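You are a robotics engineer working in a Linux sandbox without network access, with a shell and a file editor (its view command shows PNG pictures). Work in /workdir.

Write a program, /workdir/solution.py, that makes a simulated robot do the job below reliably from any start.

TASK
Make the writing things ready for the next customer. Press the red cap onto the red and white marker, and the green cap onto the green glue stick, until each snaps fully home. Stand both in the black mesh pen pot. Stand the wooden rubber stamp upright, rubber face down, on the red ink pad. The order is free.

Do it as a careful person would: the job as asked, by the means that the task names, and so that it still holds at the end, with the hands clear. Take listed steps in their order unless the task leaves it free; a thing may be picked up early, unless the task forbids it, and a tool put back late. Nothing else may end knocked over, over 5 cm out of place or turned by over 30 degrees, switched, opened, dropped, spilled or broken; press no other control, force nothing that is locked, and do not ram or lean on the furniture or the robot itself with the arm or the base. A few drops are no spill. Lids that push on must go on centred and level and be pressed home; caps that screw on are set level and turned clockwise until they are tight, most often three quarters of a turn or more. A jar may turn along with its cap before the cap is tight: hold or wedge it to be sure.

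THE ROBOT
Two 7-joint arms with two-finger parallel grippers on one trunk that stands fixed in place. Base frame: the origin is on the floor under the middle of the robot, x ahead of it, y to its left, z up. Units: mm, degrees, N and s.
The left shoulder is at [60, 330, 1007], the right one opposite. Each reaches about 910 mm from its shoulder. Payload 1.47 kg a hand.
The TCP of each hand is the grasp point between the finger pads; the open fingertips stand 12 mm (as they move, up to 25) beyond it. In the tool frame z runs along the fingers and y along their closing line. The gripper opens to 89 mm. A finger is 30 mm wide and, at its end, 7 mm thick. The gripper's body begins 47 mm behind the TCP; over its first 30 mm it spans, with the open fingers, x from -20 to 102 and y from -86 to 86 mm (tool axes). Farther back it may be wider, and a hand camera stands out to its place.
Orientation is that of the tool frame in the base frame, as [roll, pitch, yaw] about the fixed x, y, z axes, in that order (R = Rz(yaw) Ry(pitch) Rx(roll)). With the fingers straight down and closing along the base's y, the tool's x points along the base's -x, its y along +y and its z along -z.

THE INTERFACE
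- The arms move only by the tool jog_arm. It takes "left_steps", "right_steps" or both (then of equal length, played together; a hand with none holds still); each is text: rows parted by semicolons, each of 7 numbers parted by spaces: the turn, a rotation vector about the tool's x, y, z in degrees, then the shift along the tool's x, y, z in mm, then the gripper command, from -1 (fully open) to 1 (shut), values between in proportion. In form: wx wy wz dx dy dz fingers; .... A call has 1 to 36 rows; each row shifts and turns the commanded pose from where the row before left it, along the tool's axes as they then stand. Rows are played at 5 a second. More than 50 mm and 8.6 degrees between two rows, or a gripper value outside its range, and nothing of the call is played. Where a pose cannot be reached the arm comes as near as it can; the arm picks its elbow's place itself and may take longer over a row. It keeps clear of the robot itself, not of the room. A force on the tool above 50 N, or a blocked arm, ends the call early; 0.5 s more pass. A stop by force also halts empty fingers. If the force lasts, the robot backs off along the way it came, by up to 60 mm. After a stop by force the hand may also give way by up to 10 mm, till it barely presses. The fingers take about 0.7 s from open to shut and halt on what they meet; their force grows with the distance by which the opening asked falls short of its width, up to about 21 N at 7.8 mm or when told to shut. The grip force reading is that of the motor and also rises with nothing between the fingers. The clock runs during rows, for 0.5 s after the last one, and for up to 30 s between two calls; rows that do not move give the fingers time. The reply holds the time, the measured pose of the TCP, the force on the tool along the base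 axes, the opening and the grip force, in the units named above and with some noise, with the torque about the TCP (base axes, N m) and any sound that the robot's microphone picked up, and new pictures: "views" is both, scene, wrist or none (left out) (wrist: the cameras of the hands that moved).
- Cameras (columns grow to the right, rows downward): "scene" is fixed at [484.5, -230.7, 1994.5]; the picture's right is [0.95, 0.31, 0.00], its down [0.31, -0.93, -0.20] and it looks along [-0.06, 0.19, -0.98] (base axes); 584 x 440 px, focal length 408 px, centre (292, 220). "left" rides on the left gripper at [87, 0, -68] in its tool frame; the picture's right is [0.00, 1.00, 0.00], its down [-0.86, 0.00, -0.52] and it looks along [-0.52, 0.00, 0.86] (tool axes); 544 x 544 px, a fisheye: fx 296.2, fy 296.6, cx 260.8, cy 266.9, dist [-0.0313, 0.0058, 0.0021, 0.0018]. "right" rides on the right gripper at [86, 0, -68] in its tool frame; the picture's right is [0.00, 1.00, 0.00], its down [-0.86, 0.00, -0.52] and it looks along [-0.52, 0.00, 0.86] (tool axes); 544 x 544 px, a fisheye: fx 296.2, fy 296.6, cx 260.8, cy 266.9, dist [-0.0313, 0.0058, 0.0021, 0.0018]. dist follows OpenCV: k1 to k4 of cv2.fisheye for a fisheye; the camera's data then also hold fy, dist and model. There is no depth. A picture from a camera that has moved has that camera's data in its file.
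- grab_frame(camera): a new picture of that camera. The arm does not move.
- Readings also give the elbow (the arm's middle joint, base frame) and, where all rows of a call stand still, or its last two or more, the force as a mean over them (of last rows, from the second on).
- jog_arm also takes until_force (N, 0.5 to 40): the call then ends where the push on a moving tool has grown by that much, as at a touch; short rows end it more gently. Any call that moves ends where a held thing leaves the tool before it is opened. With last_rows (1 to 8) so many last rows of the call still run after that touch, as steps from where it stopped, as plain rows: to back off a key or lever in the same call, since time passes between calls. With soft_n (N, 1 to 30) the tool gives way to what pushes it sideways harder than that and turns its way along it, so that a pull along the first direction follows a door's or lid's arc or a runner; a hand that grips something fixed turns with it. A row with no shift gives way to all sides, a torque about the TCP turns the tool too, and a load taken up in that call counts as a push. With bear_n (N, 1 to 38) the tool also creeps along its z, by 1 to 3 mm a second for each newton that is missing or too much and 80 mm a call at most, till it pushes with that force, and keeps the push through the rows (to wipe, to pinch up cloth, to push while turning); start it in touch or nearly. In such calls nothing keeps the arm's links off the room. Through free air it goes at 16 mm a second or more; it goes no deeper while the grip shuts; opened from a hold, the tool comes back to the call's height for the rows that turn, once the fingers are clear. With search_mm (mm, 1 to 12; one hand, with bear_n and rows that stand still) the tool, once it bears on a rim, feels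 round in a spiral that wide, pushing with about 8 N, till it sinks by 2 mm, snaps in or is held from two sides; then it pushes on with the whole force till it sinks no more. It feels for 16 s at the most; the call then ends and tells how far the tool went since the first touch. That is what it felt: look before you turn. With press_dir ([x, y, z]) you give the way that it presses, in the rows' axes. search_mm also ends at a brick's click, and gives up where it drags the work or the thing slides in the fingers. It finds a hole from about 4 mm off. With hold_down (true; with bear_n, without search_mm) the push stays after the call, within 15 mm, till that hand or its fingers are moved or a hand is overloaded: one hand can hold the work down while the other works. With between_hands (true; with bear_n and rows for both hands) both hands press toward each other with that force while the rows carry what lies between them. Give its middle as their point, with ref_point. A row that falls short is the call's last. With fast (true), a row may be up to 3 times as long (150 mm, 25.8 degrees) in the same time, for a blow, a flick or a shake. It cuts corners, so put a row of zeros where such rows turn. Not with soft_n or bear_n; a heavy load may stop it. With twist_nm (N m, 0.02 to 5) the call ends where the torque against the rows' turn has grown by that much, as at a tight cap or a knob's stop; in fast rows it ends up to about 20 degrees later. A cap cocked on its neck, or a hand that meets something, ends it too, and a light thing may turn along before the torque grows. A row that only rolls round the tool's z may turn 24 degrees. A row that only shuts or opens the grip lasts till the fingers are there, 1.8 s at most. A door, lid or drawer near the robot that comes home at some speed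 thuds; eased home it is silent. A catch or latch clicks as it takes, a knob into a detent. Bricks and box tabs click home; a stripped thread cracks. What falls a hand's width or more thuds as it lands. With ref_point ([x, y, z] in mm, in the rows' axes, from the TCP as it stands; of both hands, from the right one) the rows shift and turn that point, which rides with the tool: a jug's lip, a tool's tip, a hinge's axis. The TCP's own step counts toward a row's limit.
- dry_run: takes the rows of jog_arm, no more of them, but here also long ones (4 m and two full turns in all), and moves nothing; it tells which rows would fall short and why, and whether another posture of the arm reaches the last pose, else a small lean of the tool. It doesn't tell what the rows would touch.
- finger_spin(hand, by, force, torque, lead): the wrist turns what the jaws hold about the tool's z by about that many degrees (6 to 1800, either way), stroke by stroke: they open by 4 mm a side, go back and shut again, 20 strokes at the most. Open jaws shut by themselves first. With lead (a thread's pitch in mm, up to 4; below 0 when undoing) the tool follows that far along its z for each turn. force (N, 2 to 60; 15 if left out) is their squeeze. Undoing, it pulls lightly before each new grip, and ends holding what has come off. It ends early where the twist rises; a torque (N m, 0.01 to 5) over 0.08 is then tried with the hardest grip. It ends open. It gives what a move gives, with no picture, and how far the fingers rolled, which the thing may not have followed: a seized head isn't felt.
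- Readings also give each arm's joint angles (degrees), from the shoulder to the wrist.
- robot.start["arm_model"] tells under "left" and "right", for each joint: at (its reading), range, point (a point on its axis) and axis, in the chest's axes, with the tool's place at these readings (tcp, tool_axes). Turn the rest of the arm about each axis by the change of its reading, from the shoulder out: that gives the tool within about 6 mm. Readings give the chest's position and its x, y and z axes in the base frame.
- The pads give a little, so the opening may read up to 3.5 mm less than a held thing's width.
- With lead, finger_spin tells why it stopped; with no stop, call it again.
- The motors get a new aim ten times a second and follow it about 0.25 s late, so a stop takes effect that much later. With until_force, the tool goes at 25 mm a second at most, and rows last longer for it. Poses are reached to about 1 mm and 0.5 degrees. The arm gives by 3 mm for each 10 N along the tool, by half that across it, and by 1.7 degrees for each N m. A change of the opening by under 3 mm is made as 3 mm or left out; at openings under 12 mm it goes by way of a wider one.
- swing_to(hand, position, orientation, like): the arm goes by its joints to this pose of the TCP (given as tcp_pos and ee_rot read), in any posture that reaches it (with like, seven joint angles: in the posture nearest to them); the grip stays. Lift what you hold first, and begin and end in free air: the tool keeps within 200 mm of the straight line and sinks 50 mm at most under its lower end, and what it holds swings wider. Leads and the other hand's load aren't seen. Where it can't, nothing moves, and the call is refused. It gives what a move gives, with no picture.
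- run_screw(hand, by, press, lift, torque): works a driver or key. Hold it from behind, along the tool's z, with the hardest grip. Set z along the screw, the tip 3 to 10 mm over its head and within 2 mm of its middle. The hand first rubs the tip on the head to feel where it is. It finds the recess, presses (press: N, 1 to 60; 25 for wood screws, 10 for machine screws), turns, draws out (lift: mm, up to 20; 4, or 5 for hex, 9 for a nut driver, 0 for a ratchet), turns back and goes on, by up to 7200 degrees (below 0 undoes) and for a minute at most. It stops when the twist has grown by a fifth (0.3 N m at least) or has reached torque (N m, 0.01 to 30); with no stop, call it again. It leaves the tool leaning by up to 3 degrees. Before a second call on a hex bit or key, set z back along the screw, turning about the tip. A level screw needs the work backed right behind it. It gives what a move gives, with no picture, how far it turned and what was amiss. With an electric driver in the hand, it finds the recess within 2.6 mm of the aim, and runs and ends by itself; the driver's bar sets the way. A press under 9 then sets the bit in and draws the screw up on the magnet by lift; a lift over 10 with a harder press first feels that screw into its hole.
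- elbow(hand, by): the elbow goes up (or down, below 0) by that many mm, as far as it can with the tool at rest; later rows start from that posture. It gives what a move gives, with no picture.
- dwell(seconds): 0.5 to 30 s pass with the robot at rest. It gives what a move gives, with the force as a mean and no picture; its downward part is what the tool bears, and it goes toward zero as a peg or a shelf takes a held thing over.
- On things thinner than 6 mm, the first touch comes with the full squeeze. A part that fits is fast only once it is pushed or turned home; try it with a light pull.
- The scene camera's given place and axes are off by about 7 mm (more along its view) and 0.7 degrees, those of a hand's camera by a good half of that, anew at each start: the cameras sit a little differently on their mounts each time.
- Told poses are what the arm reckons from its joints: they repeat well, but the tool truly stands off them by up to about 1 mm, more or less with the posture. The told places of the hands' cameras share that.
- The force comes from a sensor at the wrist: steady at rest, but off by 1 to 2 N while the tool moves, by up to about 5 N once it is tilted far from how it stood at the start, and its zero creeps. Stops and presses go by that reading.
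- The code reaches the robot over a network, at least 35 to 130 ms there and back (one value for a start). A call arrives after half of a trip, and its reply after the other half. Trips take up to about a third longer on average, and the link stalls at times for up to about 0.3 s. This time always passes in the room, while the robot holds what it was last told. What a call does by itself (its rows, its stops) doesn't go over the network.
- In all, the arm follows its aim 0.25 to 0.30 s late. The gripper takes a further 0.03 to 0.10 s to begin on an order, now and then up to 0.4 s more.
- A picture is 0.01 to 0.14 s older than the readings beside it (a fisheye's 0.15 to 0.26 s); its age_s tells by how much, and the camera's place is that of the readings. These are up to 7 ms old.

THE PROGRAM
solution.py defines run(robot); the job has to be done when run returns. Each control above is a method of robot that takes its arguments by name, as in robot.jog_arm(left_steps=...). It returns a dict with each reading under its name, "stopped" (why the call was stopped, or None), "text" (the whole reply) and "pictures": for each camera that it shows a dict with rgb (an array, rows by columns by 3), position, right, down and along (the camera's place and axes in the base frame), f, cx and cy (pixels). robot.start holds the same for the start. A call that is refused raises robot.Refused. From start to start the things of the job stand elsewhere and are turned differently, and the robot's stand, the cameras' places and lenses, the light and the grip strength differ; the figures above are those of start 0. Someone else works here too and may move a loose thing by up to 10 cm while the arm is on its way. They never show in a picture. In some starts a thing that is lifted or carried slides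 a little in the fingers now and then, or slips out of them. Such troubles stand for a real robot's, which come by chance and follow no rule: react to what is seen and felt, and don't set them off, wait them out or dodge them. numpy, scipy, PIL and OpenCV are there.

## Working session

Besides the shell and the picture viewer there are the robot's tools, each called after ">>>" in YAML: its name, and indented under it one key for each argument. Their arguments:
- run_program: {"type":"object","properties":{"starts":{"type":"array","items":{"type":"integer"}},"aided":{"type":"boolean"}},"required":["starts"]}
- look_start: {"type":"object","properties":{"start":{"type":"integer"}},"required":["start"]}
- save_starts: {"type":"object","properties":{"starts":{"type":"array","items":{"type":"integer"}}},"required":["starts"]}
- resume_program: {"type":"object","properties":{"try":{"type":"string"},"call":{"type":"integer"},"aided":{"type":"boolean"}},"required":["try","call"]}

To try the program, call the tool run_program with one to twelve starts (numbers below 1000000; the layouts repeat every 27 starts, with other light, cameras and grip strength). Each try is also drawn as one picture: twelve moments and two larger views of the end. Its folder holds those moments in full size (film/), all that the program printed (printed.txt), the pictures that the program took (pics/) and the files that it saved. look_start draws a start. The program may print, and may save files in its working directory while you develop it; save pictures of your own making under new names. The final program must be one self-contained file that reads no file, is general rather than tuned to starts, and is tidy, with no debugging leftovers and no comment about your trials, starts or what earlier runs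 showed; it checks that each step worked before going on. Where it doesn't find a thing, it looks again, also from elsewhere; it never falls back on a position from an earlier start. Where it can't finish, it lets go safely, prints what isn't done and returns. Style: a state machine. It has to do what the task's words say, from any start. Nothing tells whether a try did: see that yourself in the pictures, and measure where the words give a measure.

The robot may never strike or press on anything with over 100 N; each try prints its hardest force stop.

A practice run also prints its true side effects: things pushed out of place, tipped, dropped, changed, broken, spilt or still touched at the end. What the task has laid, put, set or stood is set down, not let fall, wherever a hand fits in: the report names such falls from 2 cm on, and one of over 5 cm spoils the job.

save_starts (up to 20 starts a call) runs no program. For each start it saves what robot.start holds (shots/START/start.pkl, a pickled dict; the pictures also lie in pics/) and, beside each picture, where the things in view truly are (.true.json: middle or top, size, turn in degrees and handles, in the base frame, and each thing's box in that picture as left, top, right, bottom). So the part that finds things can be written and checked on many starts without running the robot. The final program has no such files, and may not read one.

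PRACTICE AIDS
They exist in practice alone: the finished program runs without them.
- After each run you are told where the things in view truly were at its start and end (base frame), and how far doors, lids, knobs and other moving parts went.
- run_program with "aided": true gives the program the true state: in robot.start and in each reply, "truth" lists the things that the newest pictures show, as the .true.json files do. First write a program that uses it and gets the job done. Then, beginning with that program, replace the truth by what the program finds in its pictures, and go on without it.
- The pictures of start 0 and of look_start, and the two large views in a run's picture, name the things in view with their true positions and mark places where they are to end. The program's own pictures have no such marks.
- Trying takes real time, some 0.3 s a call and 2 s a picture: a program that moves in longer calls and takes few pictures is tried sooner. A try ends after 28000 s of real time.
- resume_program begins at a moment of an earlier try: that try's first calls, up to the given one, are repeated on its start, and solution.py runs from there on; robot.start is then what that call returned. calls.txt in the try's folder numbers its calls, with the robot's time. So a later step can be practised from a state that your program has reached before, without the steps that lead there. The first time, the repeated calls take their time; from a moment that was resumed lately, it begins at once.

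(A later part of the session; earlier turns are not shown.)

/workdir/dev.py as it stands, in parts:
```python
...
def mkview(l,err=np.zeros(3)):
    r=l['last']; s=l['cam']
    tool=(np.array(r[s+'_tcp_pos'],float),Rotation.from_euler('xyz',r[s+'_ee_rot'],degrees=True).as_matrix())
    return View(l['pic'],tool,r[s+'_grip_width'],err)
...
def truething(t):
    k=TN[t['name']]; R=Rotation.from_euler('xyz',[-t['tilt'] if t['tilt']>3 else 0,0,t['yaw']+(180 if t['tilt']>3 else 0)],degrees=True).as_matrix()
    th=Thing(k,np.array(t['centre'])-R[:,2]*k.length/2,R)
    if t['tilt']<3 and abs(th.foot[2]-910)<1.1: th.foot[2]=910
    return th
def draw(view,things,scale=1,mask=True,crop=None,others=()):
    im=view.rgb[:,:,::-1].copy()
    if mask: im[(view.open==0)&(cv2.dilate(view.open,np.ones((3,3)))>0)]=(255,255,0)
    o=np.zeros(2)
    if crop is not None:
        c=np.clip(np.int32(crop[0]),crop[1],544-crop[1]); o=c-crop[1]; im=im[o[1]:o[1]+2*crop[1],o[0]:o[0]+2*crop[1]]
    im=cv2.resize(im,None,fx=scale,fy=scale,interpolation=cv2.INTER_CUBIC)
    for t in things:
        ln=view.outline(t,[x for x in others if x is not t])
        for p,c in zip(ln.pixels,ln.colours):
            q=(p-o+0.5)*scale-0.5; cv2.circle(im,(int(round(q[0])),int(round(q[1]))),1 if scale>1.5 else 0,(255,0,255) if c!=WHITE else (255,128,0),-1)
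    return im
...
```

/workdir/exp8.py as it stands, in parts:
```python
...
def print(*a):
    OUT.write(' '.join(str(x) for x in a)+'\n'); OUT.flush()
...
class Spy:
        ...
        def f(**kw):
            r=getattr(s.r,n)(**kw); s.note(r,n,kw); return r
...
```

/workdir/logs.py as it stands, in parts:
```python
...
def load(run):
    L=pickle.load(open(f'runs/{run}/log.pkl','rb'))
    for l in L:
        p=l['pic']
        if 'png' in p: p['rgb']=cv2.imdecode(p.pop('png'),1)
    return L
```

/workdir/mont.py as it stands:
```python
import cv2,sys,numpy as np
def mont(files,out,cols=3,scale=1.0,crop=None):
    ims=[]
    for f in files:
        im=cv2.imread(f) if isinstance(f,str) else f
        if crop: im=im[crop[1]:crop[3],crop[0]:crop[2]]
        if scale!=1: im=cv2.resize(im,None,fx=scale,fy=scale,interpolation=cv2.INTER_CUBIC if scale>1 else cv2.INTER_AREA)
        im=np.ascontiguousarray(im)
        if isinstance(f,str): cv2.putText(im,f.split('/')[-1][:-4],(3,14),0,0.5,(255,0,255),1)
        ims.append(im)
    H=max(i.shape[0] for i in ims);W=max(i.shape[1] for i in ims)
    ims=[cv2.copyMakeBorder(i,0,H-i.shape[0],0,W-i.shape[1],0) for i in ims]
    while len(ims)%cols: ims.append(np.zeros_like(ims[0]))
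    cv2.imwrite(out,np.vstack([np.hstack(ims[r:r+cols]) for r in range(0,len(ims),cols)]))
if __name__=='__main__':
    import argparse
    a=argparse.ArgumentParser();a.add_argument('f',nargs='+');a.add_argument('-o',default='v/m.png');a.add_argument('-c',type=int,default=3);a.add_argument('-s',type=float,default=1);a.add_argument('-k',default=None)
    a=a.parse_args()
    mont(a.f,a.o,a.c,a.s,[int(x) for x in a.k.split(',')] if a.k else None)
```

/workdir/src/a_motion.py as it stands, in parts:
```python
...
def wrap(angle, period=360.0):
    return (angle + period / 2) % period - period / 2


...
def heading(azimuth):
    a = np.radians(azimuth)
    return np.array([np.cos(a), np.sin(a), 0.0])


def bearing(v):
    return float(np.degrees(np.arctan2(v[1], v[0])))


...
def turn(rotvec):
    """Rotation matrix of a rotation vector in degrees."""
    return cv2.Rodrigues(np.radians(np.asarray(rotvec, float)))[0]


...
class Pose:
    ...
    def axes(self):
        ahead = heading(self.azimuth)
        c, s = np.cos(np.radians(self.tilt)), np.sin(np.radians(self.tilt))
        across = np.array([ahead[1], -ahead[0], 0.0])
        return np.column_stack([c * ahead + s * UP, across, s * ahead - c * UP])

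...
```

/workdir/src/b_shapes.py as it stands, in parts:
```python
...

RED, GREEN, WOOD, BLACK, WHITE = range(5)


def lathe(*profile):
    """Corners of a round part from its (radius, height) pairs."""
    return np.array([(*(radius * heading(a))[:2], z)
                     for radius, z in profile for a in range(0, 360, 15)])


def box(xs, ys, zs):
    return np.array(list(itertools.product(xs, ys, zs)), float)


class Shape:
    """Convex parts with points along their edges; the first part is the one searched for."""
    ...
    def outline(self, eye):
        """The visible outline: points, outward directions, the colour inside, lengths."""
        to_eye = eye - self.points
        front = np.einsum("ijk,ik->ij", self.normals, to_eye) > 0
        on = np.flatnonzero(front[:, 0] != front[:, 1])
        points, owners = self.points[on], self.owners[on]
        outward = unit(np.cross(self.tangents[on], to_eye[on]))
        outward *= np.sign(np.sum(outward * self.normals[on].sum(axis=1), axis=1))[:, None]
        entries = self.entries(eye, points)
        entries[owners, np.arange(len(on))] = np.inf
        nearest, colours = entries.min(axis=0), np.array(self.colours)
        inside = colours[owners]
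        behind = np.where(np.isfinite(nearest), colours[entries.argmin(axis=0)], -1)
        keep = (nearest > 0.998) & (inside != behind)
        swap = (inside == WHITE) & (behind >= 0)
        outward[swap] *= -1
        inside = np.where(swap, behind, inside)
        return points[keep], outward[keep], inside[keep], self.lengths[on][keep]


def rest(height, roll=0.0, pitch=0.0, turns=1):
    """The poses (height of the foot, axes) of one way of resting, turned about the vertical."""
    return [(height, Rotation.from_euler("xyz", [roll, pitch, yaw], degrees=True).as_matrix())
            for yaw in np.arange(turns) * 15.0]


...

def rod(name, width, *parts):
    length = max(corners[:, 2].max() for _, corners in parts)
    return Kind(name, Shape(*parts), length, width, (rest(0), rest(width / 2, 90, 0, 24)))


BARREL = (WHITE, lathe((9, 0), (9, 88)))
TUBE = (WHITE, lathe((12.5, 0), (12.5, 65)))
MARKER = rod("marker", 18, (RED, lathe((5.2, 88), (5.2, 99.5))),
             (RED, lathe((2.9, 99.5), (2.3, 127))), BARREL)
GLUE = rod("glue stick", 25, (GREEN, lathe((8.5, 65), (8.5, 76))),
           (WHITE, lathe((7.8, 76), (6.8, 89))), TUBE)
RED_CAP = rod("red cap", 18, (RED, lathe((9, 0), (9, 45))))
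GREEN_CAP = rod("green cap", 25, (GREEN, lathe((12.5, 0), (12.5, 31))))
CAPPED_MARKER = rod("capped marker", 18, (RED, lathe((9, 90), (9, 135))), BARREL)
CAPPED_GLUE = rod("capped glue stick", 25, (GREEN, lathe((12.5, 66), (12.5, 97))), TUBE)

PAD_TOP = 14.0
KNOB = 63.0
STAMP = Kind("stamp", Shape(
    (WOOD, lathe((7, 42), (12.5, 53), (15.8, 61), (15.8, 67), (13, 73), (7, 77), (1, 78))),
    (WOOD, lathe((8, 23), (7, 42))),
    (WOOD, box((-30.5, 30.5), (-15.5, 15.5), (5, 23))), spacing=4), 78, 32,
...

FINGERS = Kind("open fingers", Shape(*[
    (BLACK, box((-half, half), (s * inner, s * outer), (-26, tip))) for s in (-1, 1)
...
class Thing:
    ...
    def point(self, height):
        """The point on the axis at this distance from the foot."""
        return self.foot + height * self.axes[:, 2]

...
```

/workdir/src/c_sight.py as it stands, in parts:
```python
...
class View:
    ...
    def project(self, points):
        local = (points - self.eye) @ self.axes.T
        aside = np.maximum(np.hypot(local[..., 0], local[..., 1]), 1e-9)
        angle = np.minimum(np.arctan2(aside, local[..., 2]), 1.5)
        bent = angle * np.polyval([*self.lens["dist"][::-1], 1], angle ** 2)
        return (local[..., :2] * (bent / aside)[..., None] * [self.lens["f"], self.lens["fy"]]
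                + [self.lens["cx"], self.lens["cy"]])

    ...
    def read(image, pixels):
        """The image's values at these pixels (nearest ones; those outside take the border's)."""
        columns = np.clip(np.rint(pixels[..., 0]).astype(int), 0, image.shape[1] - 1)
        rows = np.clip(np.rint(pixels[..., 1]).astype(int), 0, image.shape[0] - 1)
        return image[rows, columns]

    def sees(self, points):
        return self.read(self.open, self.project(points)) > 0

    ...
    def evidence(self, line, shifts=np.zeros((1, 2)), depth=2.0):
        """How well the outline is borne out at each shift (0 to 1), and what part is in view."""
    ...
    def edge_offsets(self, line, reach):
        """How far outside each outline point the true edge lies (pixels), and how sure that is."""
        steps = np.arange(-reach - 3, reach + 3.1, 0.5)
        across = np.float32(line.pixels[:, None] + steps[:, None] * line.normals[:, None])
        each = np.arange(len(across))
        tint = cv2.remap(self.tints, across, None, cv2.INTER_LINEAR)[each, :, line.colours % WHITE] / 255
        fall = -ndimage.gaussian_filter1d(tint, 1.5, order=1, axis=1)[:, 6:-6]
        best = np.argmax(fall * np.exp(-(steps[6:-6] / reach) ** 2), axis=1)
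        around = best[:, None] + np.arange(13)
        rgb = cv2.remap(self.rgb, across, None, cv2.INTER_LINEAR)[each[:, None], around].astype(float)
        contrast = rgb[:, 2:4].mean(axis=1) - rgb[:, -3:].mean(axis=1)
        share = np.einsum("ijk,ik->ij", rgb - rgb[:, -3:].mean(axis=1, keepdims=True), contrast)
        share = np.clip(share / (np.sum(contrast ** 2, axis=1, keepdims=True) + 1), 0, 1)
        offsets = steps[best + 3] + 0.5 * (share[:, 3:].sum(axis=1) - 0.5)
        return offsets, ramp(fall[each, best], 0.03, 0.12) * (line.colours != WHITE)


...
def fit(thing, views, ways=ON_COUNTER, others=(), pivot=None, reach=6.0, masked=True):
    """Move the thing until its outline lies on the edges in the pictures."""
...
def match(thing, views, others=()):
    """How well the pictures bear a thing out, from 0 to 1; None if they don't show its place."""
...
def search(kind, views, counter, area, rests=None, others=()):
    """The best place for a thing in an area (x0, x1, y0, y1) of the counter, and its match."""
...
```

View /workdir/v/m.png

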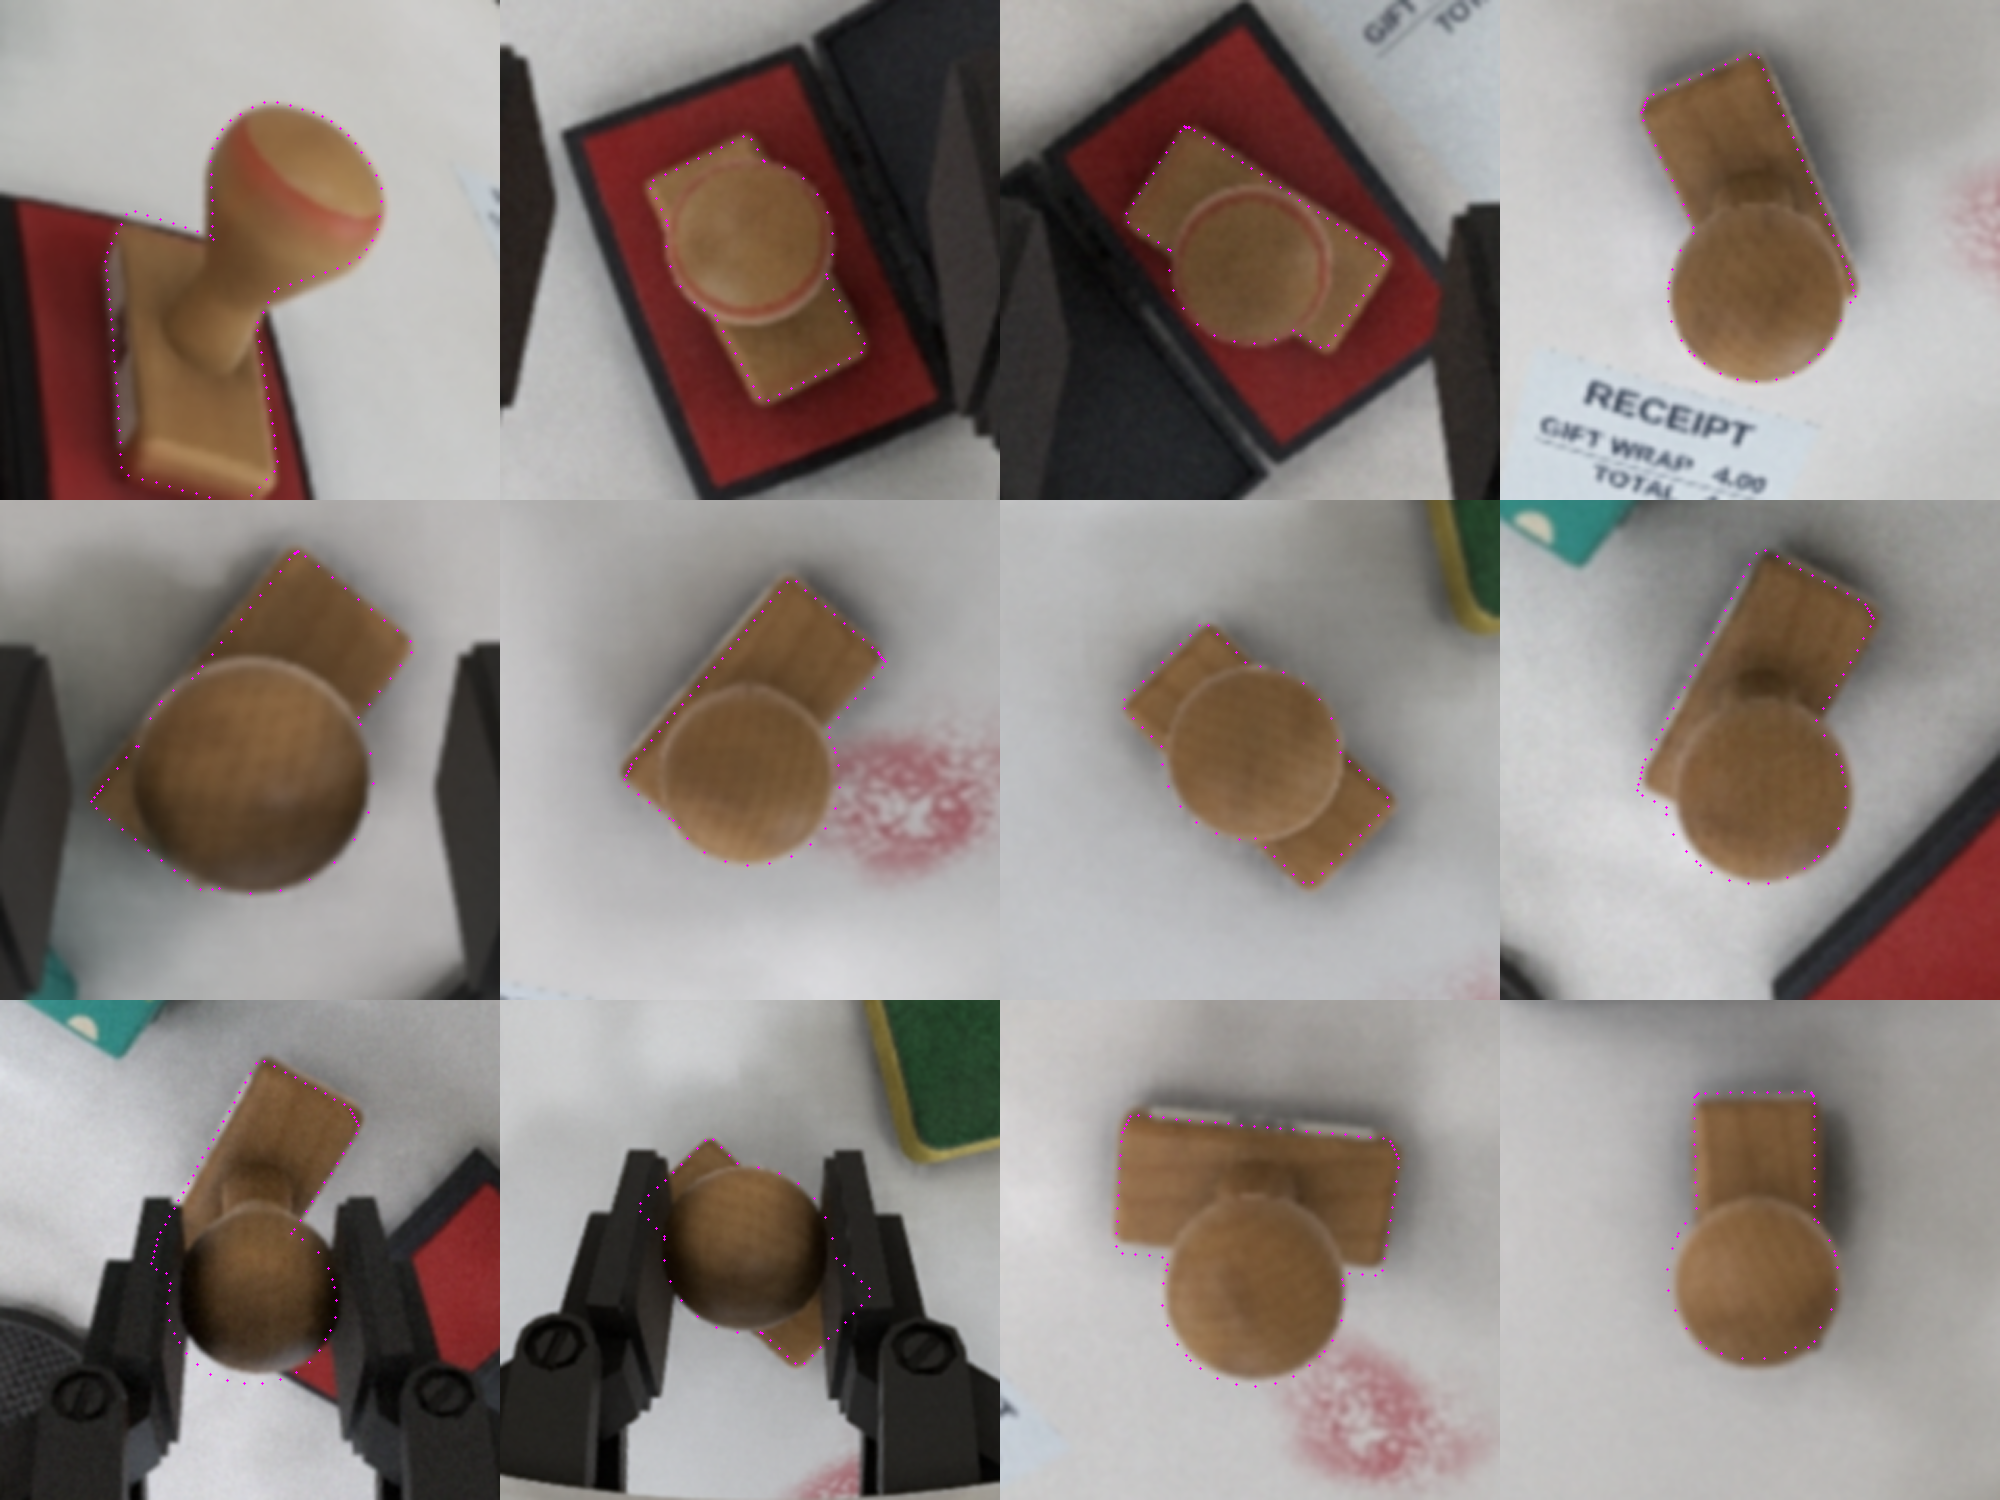

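```bash
cd /workdir && python - <<'E'
s=open('src/b_shapes.py').read()
a=s.index('def rest('); b=s.index('FINGERS = ')
new='''def rest(height, lean=0.0, turns=(0,), spins=(0,)):
    """The poses (height of the foot, axes) that make up one way of resting."""
    return [(height, Rotation.from_euler("zyz", [spin, lean, yaw], degrees=True).as_matrix())
            for yaw in turns for spin in spins]


@dataclass(frozen=True, eq=False)
class Kind:
    """A sort of thing. Its z axis runs from its foot to its top."""
    name: str
    shape: Shape
    length: float
    width: float
    rests: tuple


ALL_WAYS = range(0, 360, 15)


def rod(name, width, *parts, turns=(0,), spins=(0,)):
    length = max(corners[:, 2].max() for _, corners in parts)
    rests = rest(0, 0, turns), rest(width / 2, 90, ALL_WAYS, spins)
    return Kind(name, Shape(*parts), length, width, rests)


BARREL = (WHITE, lathe((9, 0), (9, 90)))
TUBE = (WHITE, lathe((12.5, 0), (12.5, 66)))
LABEL = (GREEN, lathe((12.6, 10), (12.6, 55), angles=np.linspace(-73, 73, 11)))
MARKER = rod("marker", 18, (RED, lathe((5.2, 90), (5.2, 100))),
             (RED, lathe((2.9, 100), (2.3, 127))), BARREL)
GLUE = rod("glue stick", 25, (GREEN, lathe((8.3, 66), (8.3, 76))),
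           (WHITE, lathe((8.7, 76.2), (6.8, 89))), TUBE, LABEL,
           turns=range(0, 360, 30), spins=(0, 120, 240))
RED_CAP = rod("red cap", 18, (RED, lathe((9, 0), (9, 45))))
GREEN_CAP = rod("green cap", 25, (GREEN, lathe((12.5, 0), (12.5, 31))))
CAPPED_MARKER = rod("capped marker", 18, (RED, lathe((9, 90), (9, 135))), BARREL)
CAPPED_GLUE = rod("capped glue stick", 25, (GREEN, lathe((12.5, 66), (12.5, 97))), TUBE)

PAD_TOP = 14.0
KNOB = 62.0
STAMP = Kind("stamp", Shape(
    (WOOD, lathe((7, 42), (12, 53), (15.5, 60), (15.5, 65), (13, 71), (7, 75.5), (1, 76.5))),
    (WOOD, lathe((9, 21), (7, 42))),
    (WOOD, box((-30, 30), (-14, 14), (6, 21))), spacing=4), 78, 31,
    (rest(0, 0, ALL_WAYS[:12]), rest(PAD_TOP, 0, ALL_WAYS[:12]),
     rest(14, 88, ALL_WAYS, (90,)), rest(33, 108, ALL_WAYS)))
PAD = Kind("ink pad", Shape(
    (RED, box((-49, 49), (-30, 30), (12.5, PAD_TOP))),
    (BLACK, box((-55, 55), (-36, 36), (0, 12.5))),
    (BLACK, box((-55, 55), (0, 72), (-7, 0)) @ turn([30, 0, 0]).T + [0, 39, 10]), spacing=8),
    PAD_TOP, 72, (rest(0, 0, ALL_WAYS),))
POT_FLOOR = 4.0
POT = Kind("pen pot", Shape((BLACK, lathe((37, 0), (40, 98))), spacing=8), 98, 80, (rest(0),))

'''
s=s[:a]+new+s[b:]
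s=s.replace('''def lathe(*profile):
    """Corners of a round part from its (radius, height) pairs."""
    return np.array([(*(radius * heading(a))[:2], z)
                     for radius, z in profile for a in range(0, 360, 15)])''','''def lathe(*profile, angles=range(0, 360, 15)):
    """Corners of a round part from its (radius, height) pairs."""
    return np.array([(*(radius * heading(a))[:2], z) for radius, z in profile for a in angles])''')
open('src/b_shapes.py','w').write(s)
s=open('dev.py').read()
s=s.replace("t['yaw']+(180 if t['tilt']>3 else 0)]","t['yaw']+(180 if t['tilt']>3 else 0)-(90 if k is GLUE else 0)]")
open('dev.py','w').write(s)
E
cat > t_search.py <<'E'
from dev import *
import pickle,time
E=pickle.load(open('cal012.pkl','rb'))
names=sys.argv[1].split(',')
for s in map(int,sys.argv[2:]):
    L=logs.load(f'012_start{s}'); V=[mkview(l,E[s][l['cam']]) for l in L[1:7]]; T=L[6]['truth']; out=[]
    for n in names:
        t=truething(T[n]); t0=time.time(); sc,f=search(t.kind,V,910,(230,1020,-620,480))
        tt=fit(t,V)
        out.append(f"{n}: {sc:.2f} (true {match(tt,V):.2f}) d={f.anchor-t.anchor} yaw={wrap(bearing(f.axes[:,0])-bearing(t.axes[:,0])):.0f} lean={f.lean:.0f} {time.time()-t0:.0f}s")
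    print(s,' | '.join(out),flush=True)
E
(python t_search.py "glue stick,marker,rubber stamp" 0 2 3 4 5 7 > o1 &  python t_search.py "glue stick,marker,rubber stamp" 8 9 10 11 14 15 > o2; wait); cat o1 o2
```

```text
0 glue stick: 0.44 (true 0.29) d=[ 579.01 -313.19  -58.5 ] yaw=106 lean=90 8s | marker: 0.80 (true 0.80) d=[-2.28  0.92  0.  ] yaw=90 lean=90 5s | rubber stamp: 0.83 (true 0.83) d=[-1.07  1.01  0.  ] yaw=-2 lean=0 6s
2 glue stick: 0.52 (true 0.52) d=[0.62 0.75 0.  ] yaw=-1 lean=0 6s | marker: 0.75 (true 0.75) d=[0.56 0.76 0.  ] yaw=96 lean=90 3s | rubber stamp: 0.92 (true 0.92) d=[-4.65  0.31  0.  ] yaw=-3 lean=0 3s
3 glue stick: 0.57 (true 0.51) d=[-102.42  -86.71    0.  ] yaw=-50 lean=0 8s | marker: 0.70 (true 0.70) d=[-1.57 -2.96  0.  ] yaw=91 lean=90 4s | rubber stamp: 0.87 (true 0.87) d=[-0.45 -1.16  0.  ] yaw=-1 lean=0 6s
4 glue stick: 0.59 (true 0.55) d=[ 3.72 85.42  0.  ] yaw=-109 lean=0 9s | marker: 0.82 (true 0.80) d=[0.75 0.12 0.  ] yaw=96 lean=90 4s | rubber stamp: 0.93 (true 0.93) d=[0.13 1.62 0.  ] yaw=-1 lean=0 6s
5 glue stick: 0.58 (true 0.58) d=[-3.26 -0.03  0.  ] yaw=-4 lean=0 10s | marker: 0.78 (true 0.78) d=[-2.71 -0.92  0.  ] yaw=94 lean=90 5s | rubber stamp: 0.87 (true 0.86) d=[-4.28 -0.83  0.  ] yaw=180 lean=0 5s
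7 glue stick: 0.66 (true 0.66) d=[ 0.28 -0.38  0.  ] yaw=1 lean=0 6s | marker: 0.71 (true 0.71) d=[ 0.59 -0.7   0.  ] yaw=95 lean=90 4s | rubber stamp: 0.93 (true 0.94) d=[-0.96  0.86  0.  ] yaw=0 lean=0 4s
8 glue stick: 0.49 (true 0.34) d=[-125.57 -115.6     0.  ] yaw=135 lean=0 8s | marker: 0.70 (true 0.70) d=[-2.53 -0.01  0.  ] yaw=91 lean=90 5s | rubber stamp: 0.78 (true 0.78) d=[-1.56 -0.5   0.  ] yaw=180 lean=0 6s
9 glue stick: 0.47 (true 0.33) d=[ 156.64 -405.69  -58.5 ] yaw=-24 lean=90 5s | marker: 0.70 (true 0.70) d=[-1.08  0.23  0.  ] yaw=96 lean=90 3s | rubber stamp: 0.72 (true 0.72) d=[-2.51 -0.6   0.  ] yaw=176 lean=0 2s
10 glue stick: 0.42 (true 0.47) d=[ 513.44 -435.66  -58.5 ] yaw=-107 lean=90 7s | marker: 0.73 (true 0.73) d=[0.4  1.75 0.  ] yaw=90 lean=90 4s | rubber stamp: 0.80 (true 0.80) d=[2.   2.32 0.  ] yaw=179 lean=0 6s
11 glue stick: 0.76 (true 0.76) d=[1.59 0.53 0.  ] yaw=-4 lean=0 9s | marker: 0.80 (true 0.80) d=[ 1.09 -0.53  0.  ] yaw=90 lean=90 5s | rubber stamp: 0.90 (true 0.90) d=[0.62 1.35 0.  ] yaw=-0 lean=0 7s
14 glue stick: 0.45 (true 0.39) d=[400.31  10.94 -58.5 ] yaw=102 lean=90 9s | marker: 0.76 (true 0.76) d=[0.35 1.15 0.  ] yaw=96 lean=90 5s | rubber stamp: 0.89 (true 0.89) d=[-1.41  0.72  0.  ] yaw=1 lean=0 7s
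15 glue stick: 0.64 (true 0.64) d=[ 0.31 -1.16  0.  ] yaw=5 lean=0 10s | marker: 0.82 (true 0.82) d=[ 0.04 -0.47  0.  ] yaw=89 lean=90 7s | rubber stamp: 0.85 (true 0.86) d=[-0.3  -1.37  0.  ] yaw=179 lean=0 8s
```

```bash
cd /workdir && cat > t.py <<'E'
from dev import *
import pickle
E=pickle.load(open('cal012.pkl','rb'))
ims=[]
for s in (0,8,9,14,3):
    L=logs.load(f'012_start{s}'); V=[mkview(l,E[s][l['cam']]) for l in L[1:7]]; t=fit(truething(L[6]['truth']['glue stick']),V)
    for v in V:
        c=v.project(t.point(50)); im=draw(v,[t],5,True,(c,32)); ln=v.outline(t); sc,seen=v.evidence(ln,NUDGES)
        cv2.putText(im,f'{sc.max():.2f} {seen.max():.2f} s{np.mean(ln.scale):.2f}',(5,20),0,0.7,(0,0,255),2); ims.append(im)
mont(ims,'v/m.png',6)
E
python t.py
```

```text
(no output)
```

View /workdir/v/m.png

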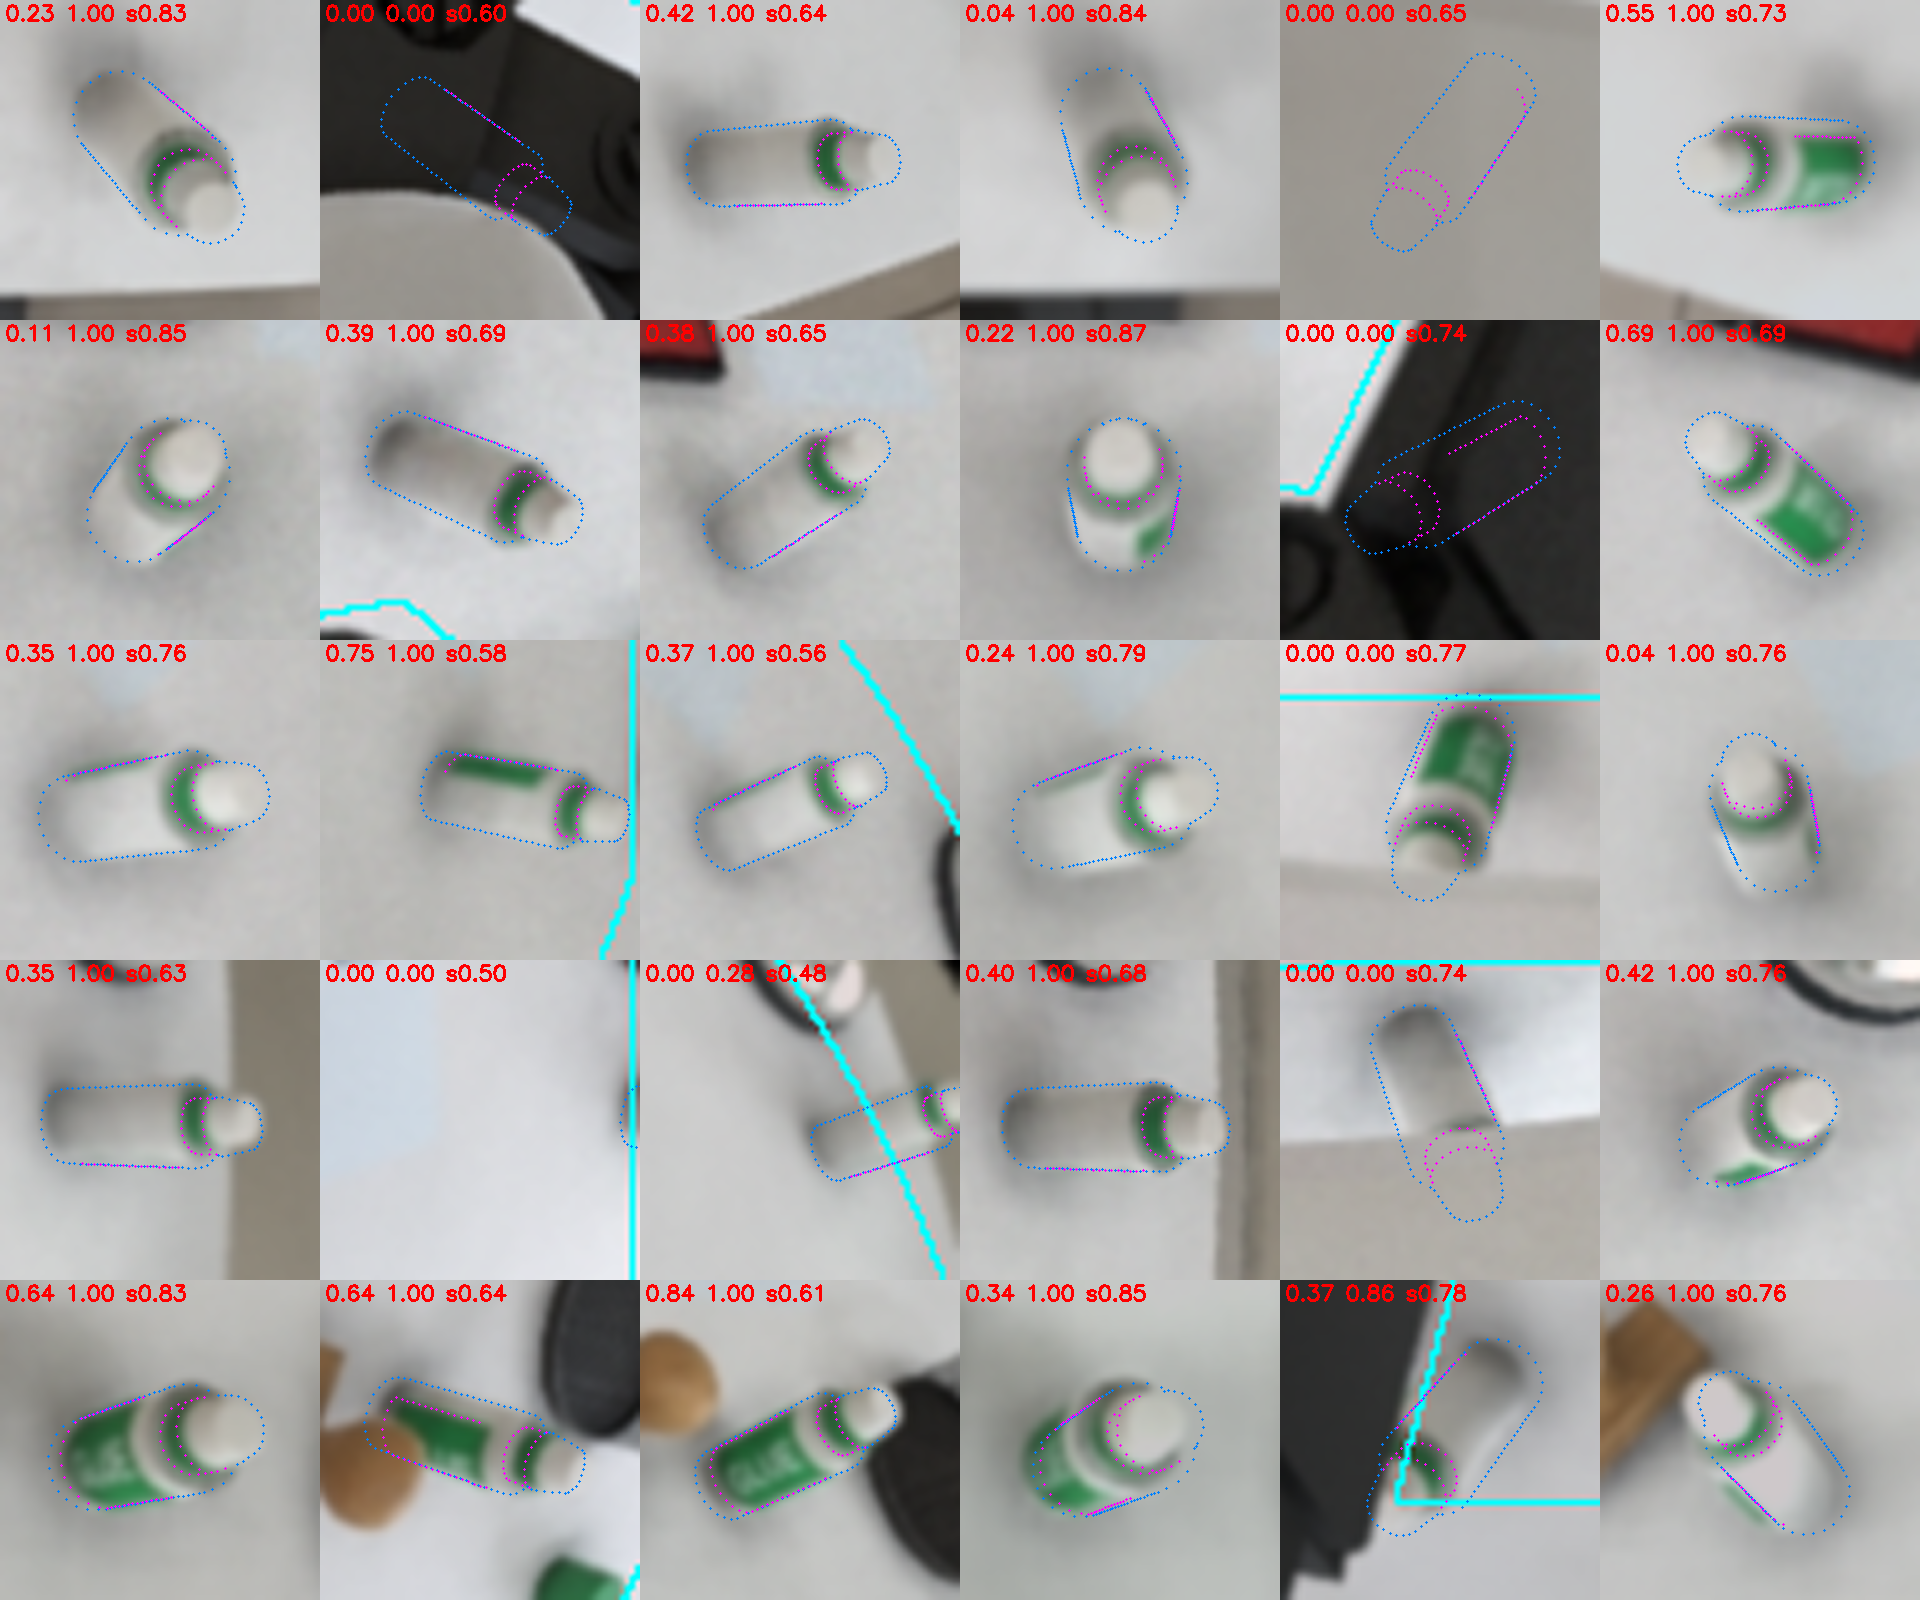

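```bash
cd /workdir && python - <<'E'
s=open('src/b_shapes.py').read()
s=s.replace("RED, GREEN, WOOD, BLACK, WHITE = range(5)","RED, GREEN, WOOD, BLACK, WHITE, PRINTED = range(6)")
a=s.index('def rod('); b=s.index('PAD_TOP = ')
s=s[:a]+'''def rod(name, width, *parts):
    length = max(corners[:, 2].max() for _, corners in parts)
    return Kind(name, Shape(*parts), length, width, (rest(0), rest(width / 2, 90, ALL_WAYS)))


def labelled_body(radius, length):
    return [(colour, lathe((radius, low), (radius, high))) for colour, low, high in
            ((WHITE, 0, 8), (PRINTED, 8, length - 9), (WHITE, length - 9, length))]


BARREL, TUBE = labelled_body(9, 90), labelled_body(12.5, 66)
MARKER = rod("marker", 18, (RED, lathe((5.2, 90), (5.2, 100))),
             (RED, lathe((2.9, 100), (2.3, 127))), *BARREL)
GLUE = rod("glue stick", 25, (GREEN, lathe((8.5, 66), (8.5, 76))),
           (WHITE, lathe((8.0, 76), (6.8, 89))), *TUBE)
RED_CAP = rod("red cap", 18, (RED, lathe((9, 0), (9, 45))))
GREEN_CAP = rod("green cap", 25, (GREEN, lathe((12.5, 0), (12.5, 31))))
CAPPED_MARKER = rod("capped marker", 18, (RED, lathe((9, 90), (9, 135))), *BARREL)
CAPPED_GLUE = rod("capped glue stick", 25, (GREEN, lathe((12.5, 66), (12.5, 97))), *TUBE)

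'''+s[b:]
s=s.replace('''        keep = (nearest > 0.998) & (inside != behind)
        swap = (inside == WHITE) & (behind >= 0)''','''        keep = (nearest > 0.998) & (np.minimum(inside, WHITE) != np.minimum(behind, WHITE))
        swap = (inside >= WHITE) & (behind >= 0)''')
s=s.replace('''def rest(height, lean=0.0, turns=(0,), spins=(0,)):''','''def rest(height, lean=0.0, turns=(0,), spin=0.0):''').replace("            for yaw in turns for spin in spins]","            for yaw in turns]").replace("ALL_WAYS, (90,))","ALL_WAYS, 90)")
s=s.replace('''def lathe(*profile, angles=range(0, 360, 15)):
    """Corners of a round part from its (radius, height) pairs."""
    return np.array([(*(radius * heading(a))[:2], z) for radius, z in profile for a in angles])''','''ALL_WAYS = range(0, 360, 15)


def lathe(*profile):
    """Corners of a round part from its (radius, height) pairs."""
    return np.array([(*(radius * heading(a))[:2], z) for radius, z in profile for a in ALL_WAYS])''').replace('''ALL_WAYS = range(0, 360, 15)


def rod''','def rod')
open('src/b_shapes.py','w').write(s)
s=open('src/c_sight.py').read()
s=s.replace("line.colours % WHITE]","np.minimum(line.colours, BLACK)]").replace("(line.colours != WHITE)","(line.colours < WHITE)")
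open('src/c_sight.py','w').write(s)
s=open('dev.py').read()
s=s.replace("-(90 if k is GLUE else 0)","").replace("if c!=WHITE else","if c<WHITE else")
open('dev.py','w').write(s)
E
cat > t.py <<'E'
from dev import *
import pickle
E=pickle.load(open('cal012.pkl','rb'))
ims=[]
for s in (0,2,3,4,5,7,8,9,10,11,14,15):
    L=logs.load(f'012_start{s}'); best=[]
    for l in L:
        if l['cam']=='scene' or 'glue stick' not in l['truth']: continue
        if l['tag'].startswith(('over glue')): break
        v=mkview(l,E[s][l['cam']]); t=truething(l['truth']['glue stick'])
        if v.sees(t.point(70)): best.append((np.linalg.norm(v.eye-t.point(70)),v,t))
    d,v,t=min(best,key=lambda b:b[0]); t=fit(t,[v],reach=4)
    ims.append(draw(v,[t],8,False,(v.project(t.point(72)),25))); print(s,d)
mont(ims,'v/m.png',4)
E
python t.py
```

```text
0 128.3174517007953
2 51.85625325085457
3 152.39206173970766
4 143.6589329150476
5 117.18959069653584
7 158.18796496929258
8 173.12057249401641
9 142.63816434962445
10 329.6847822523264
11 253.05516371388896
14 287.420121739421
15 132.23946150968285
```

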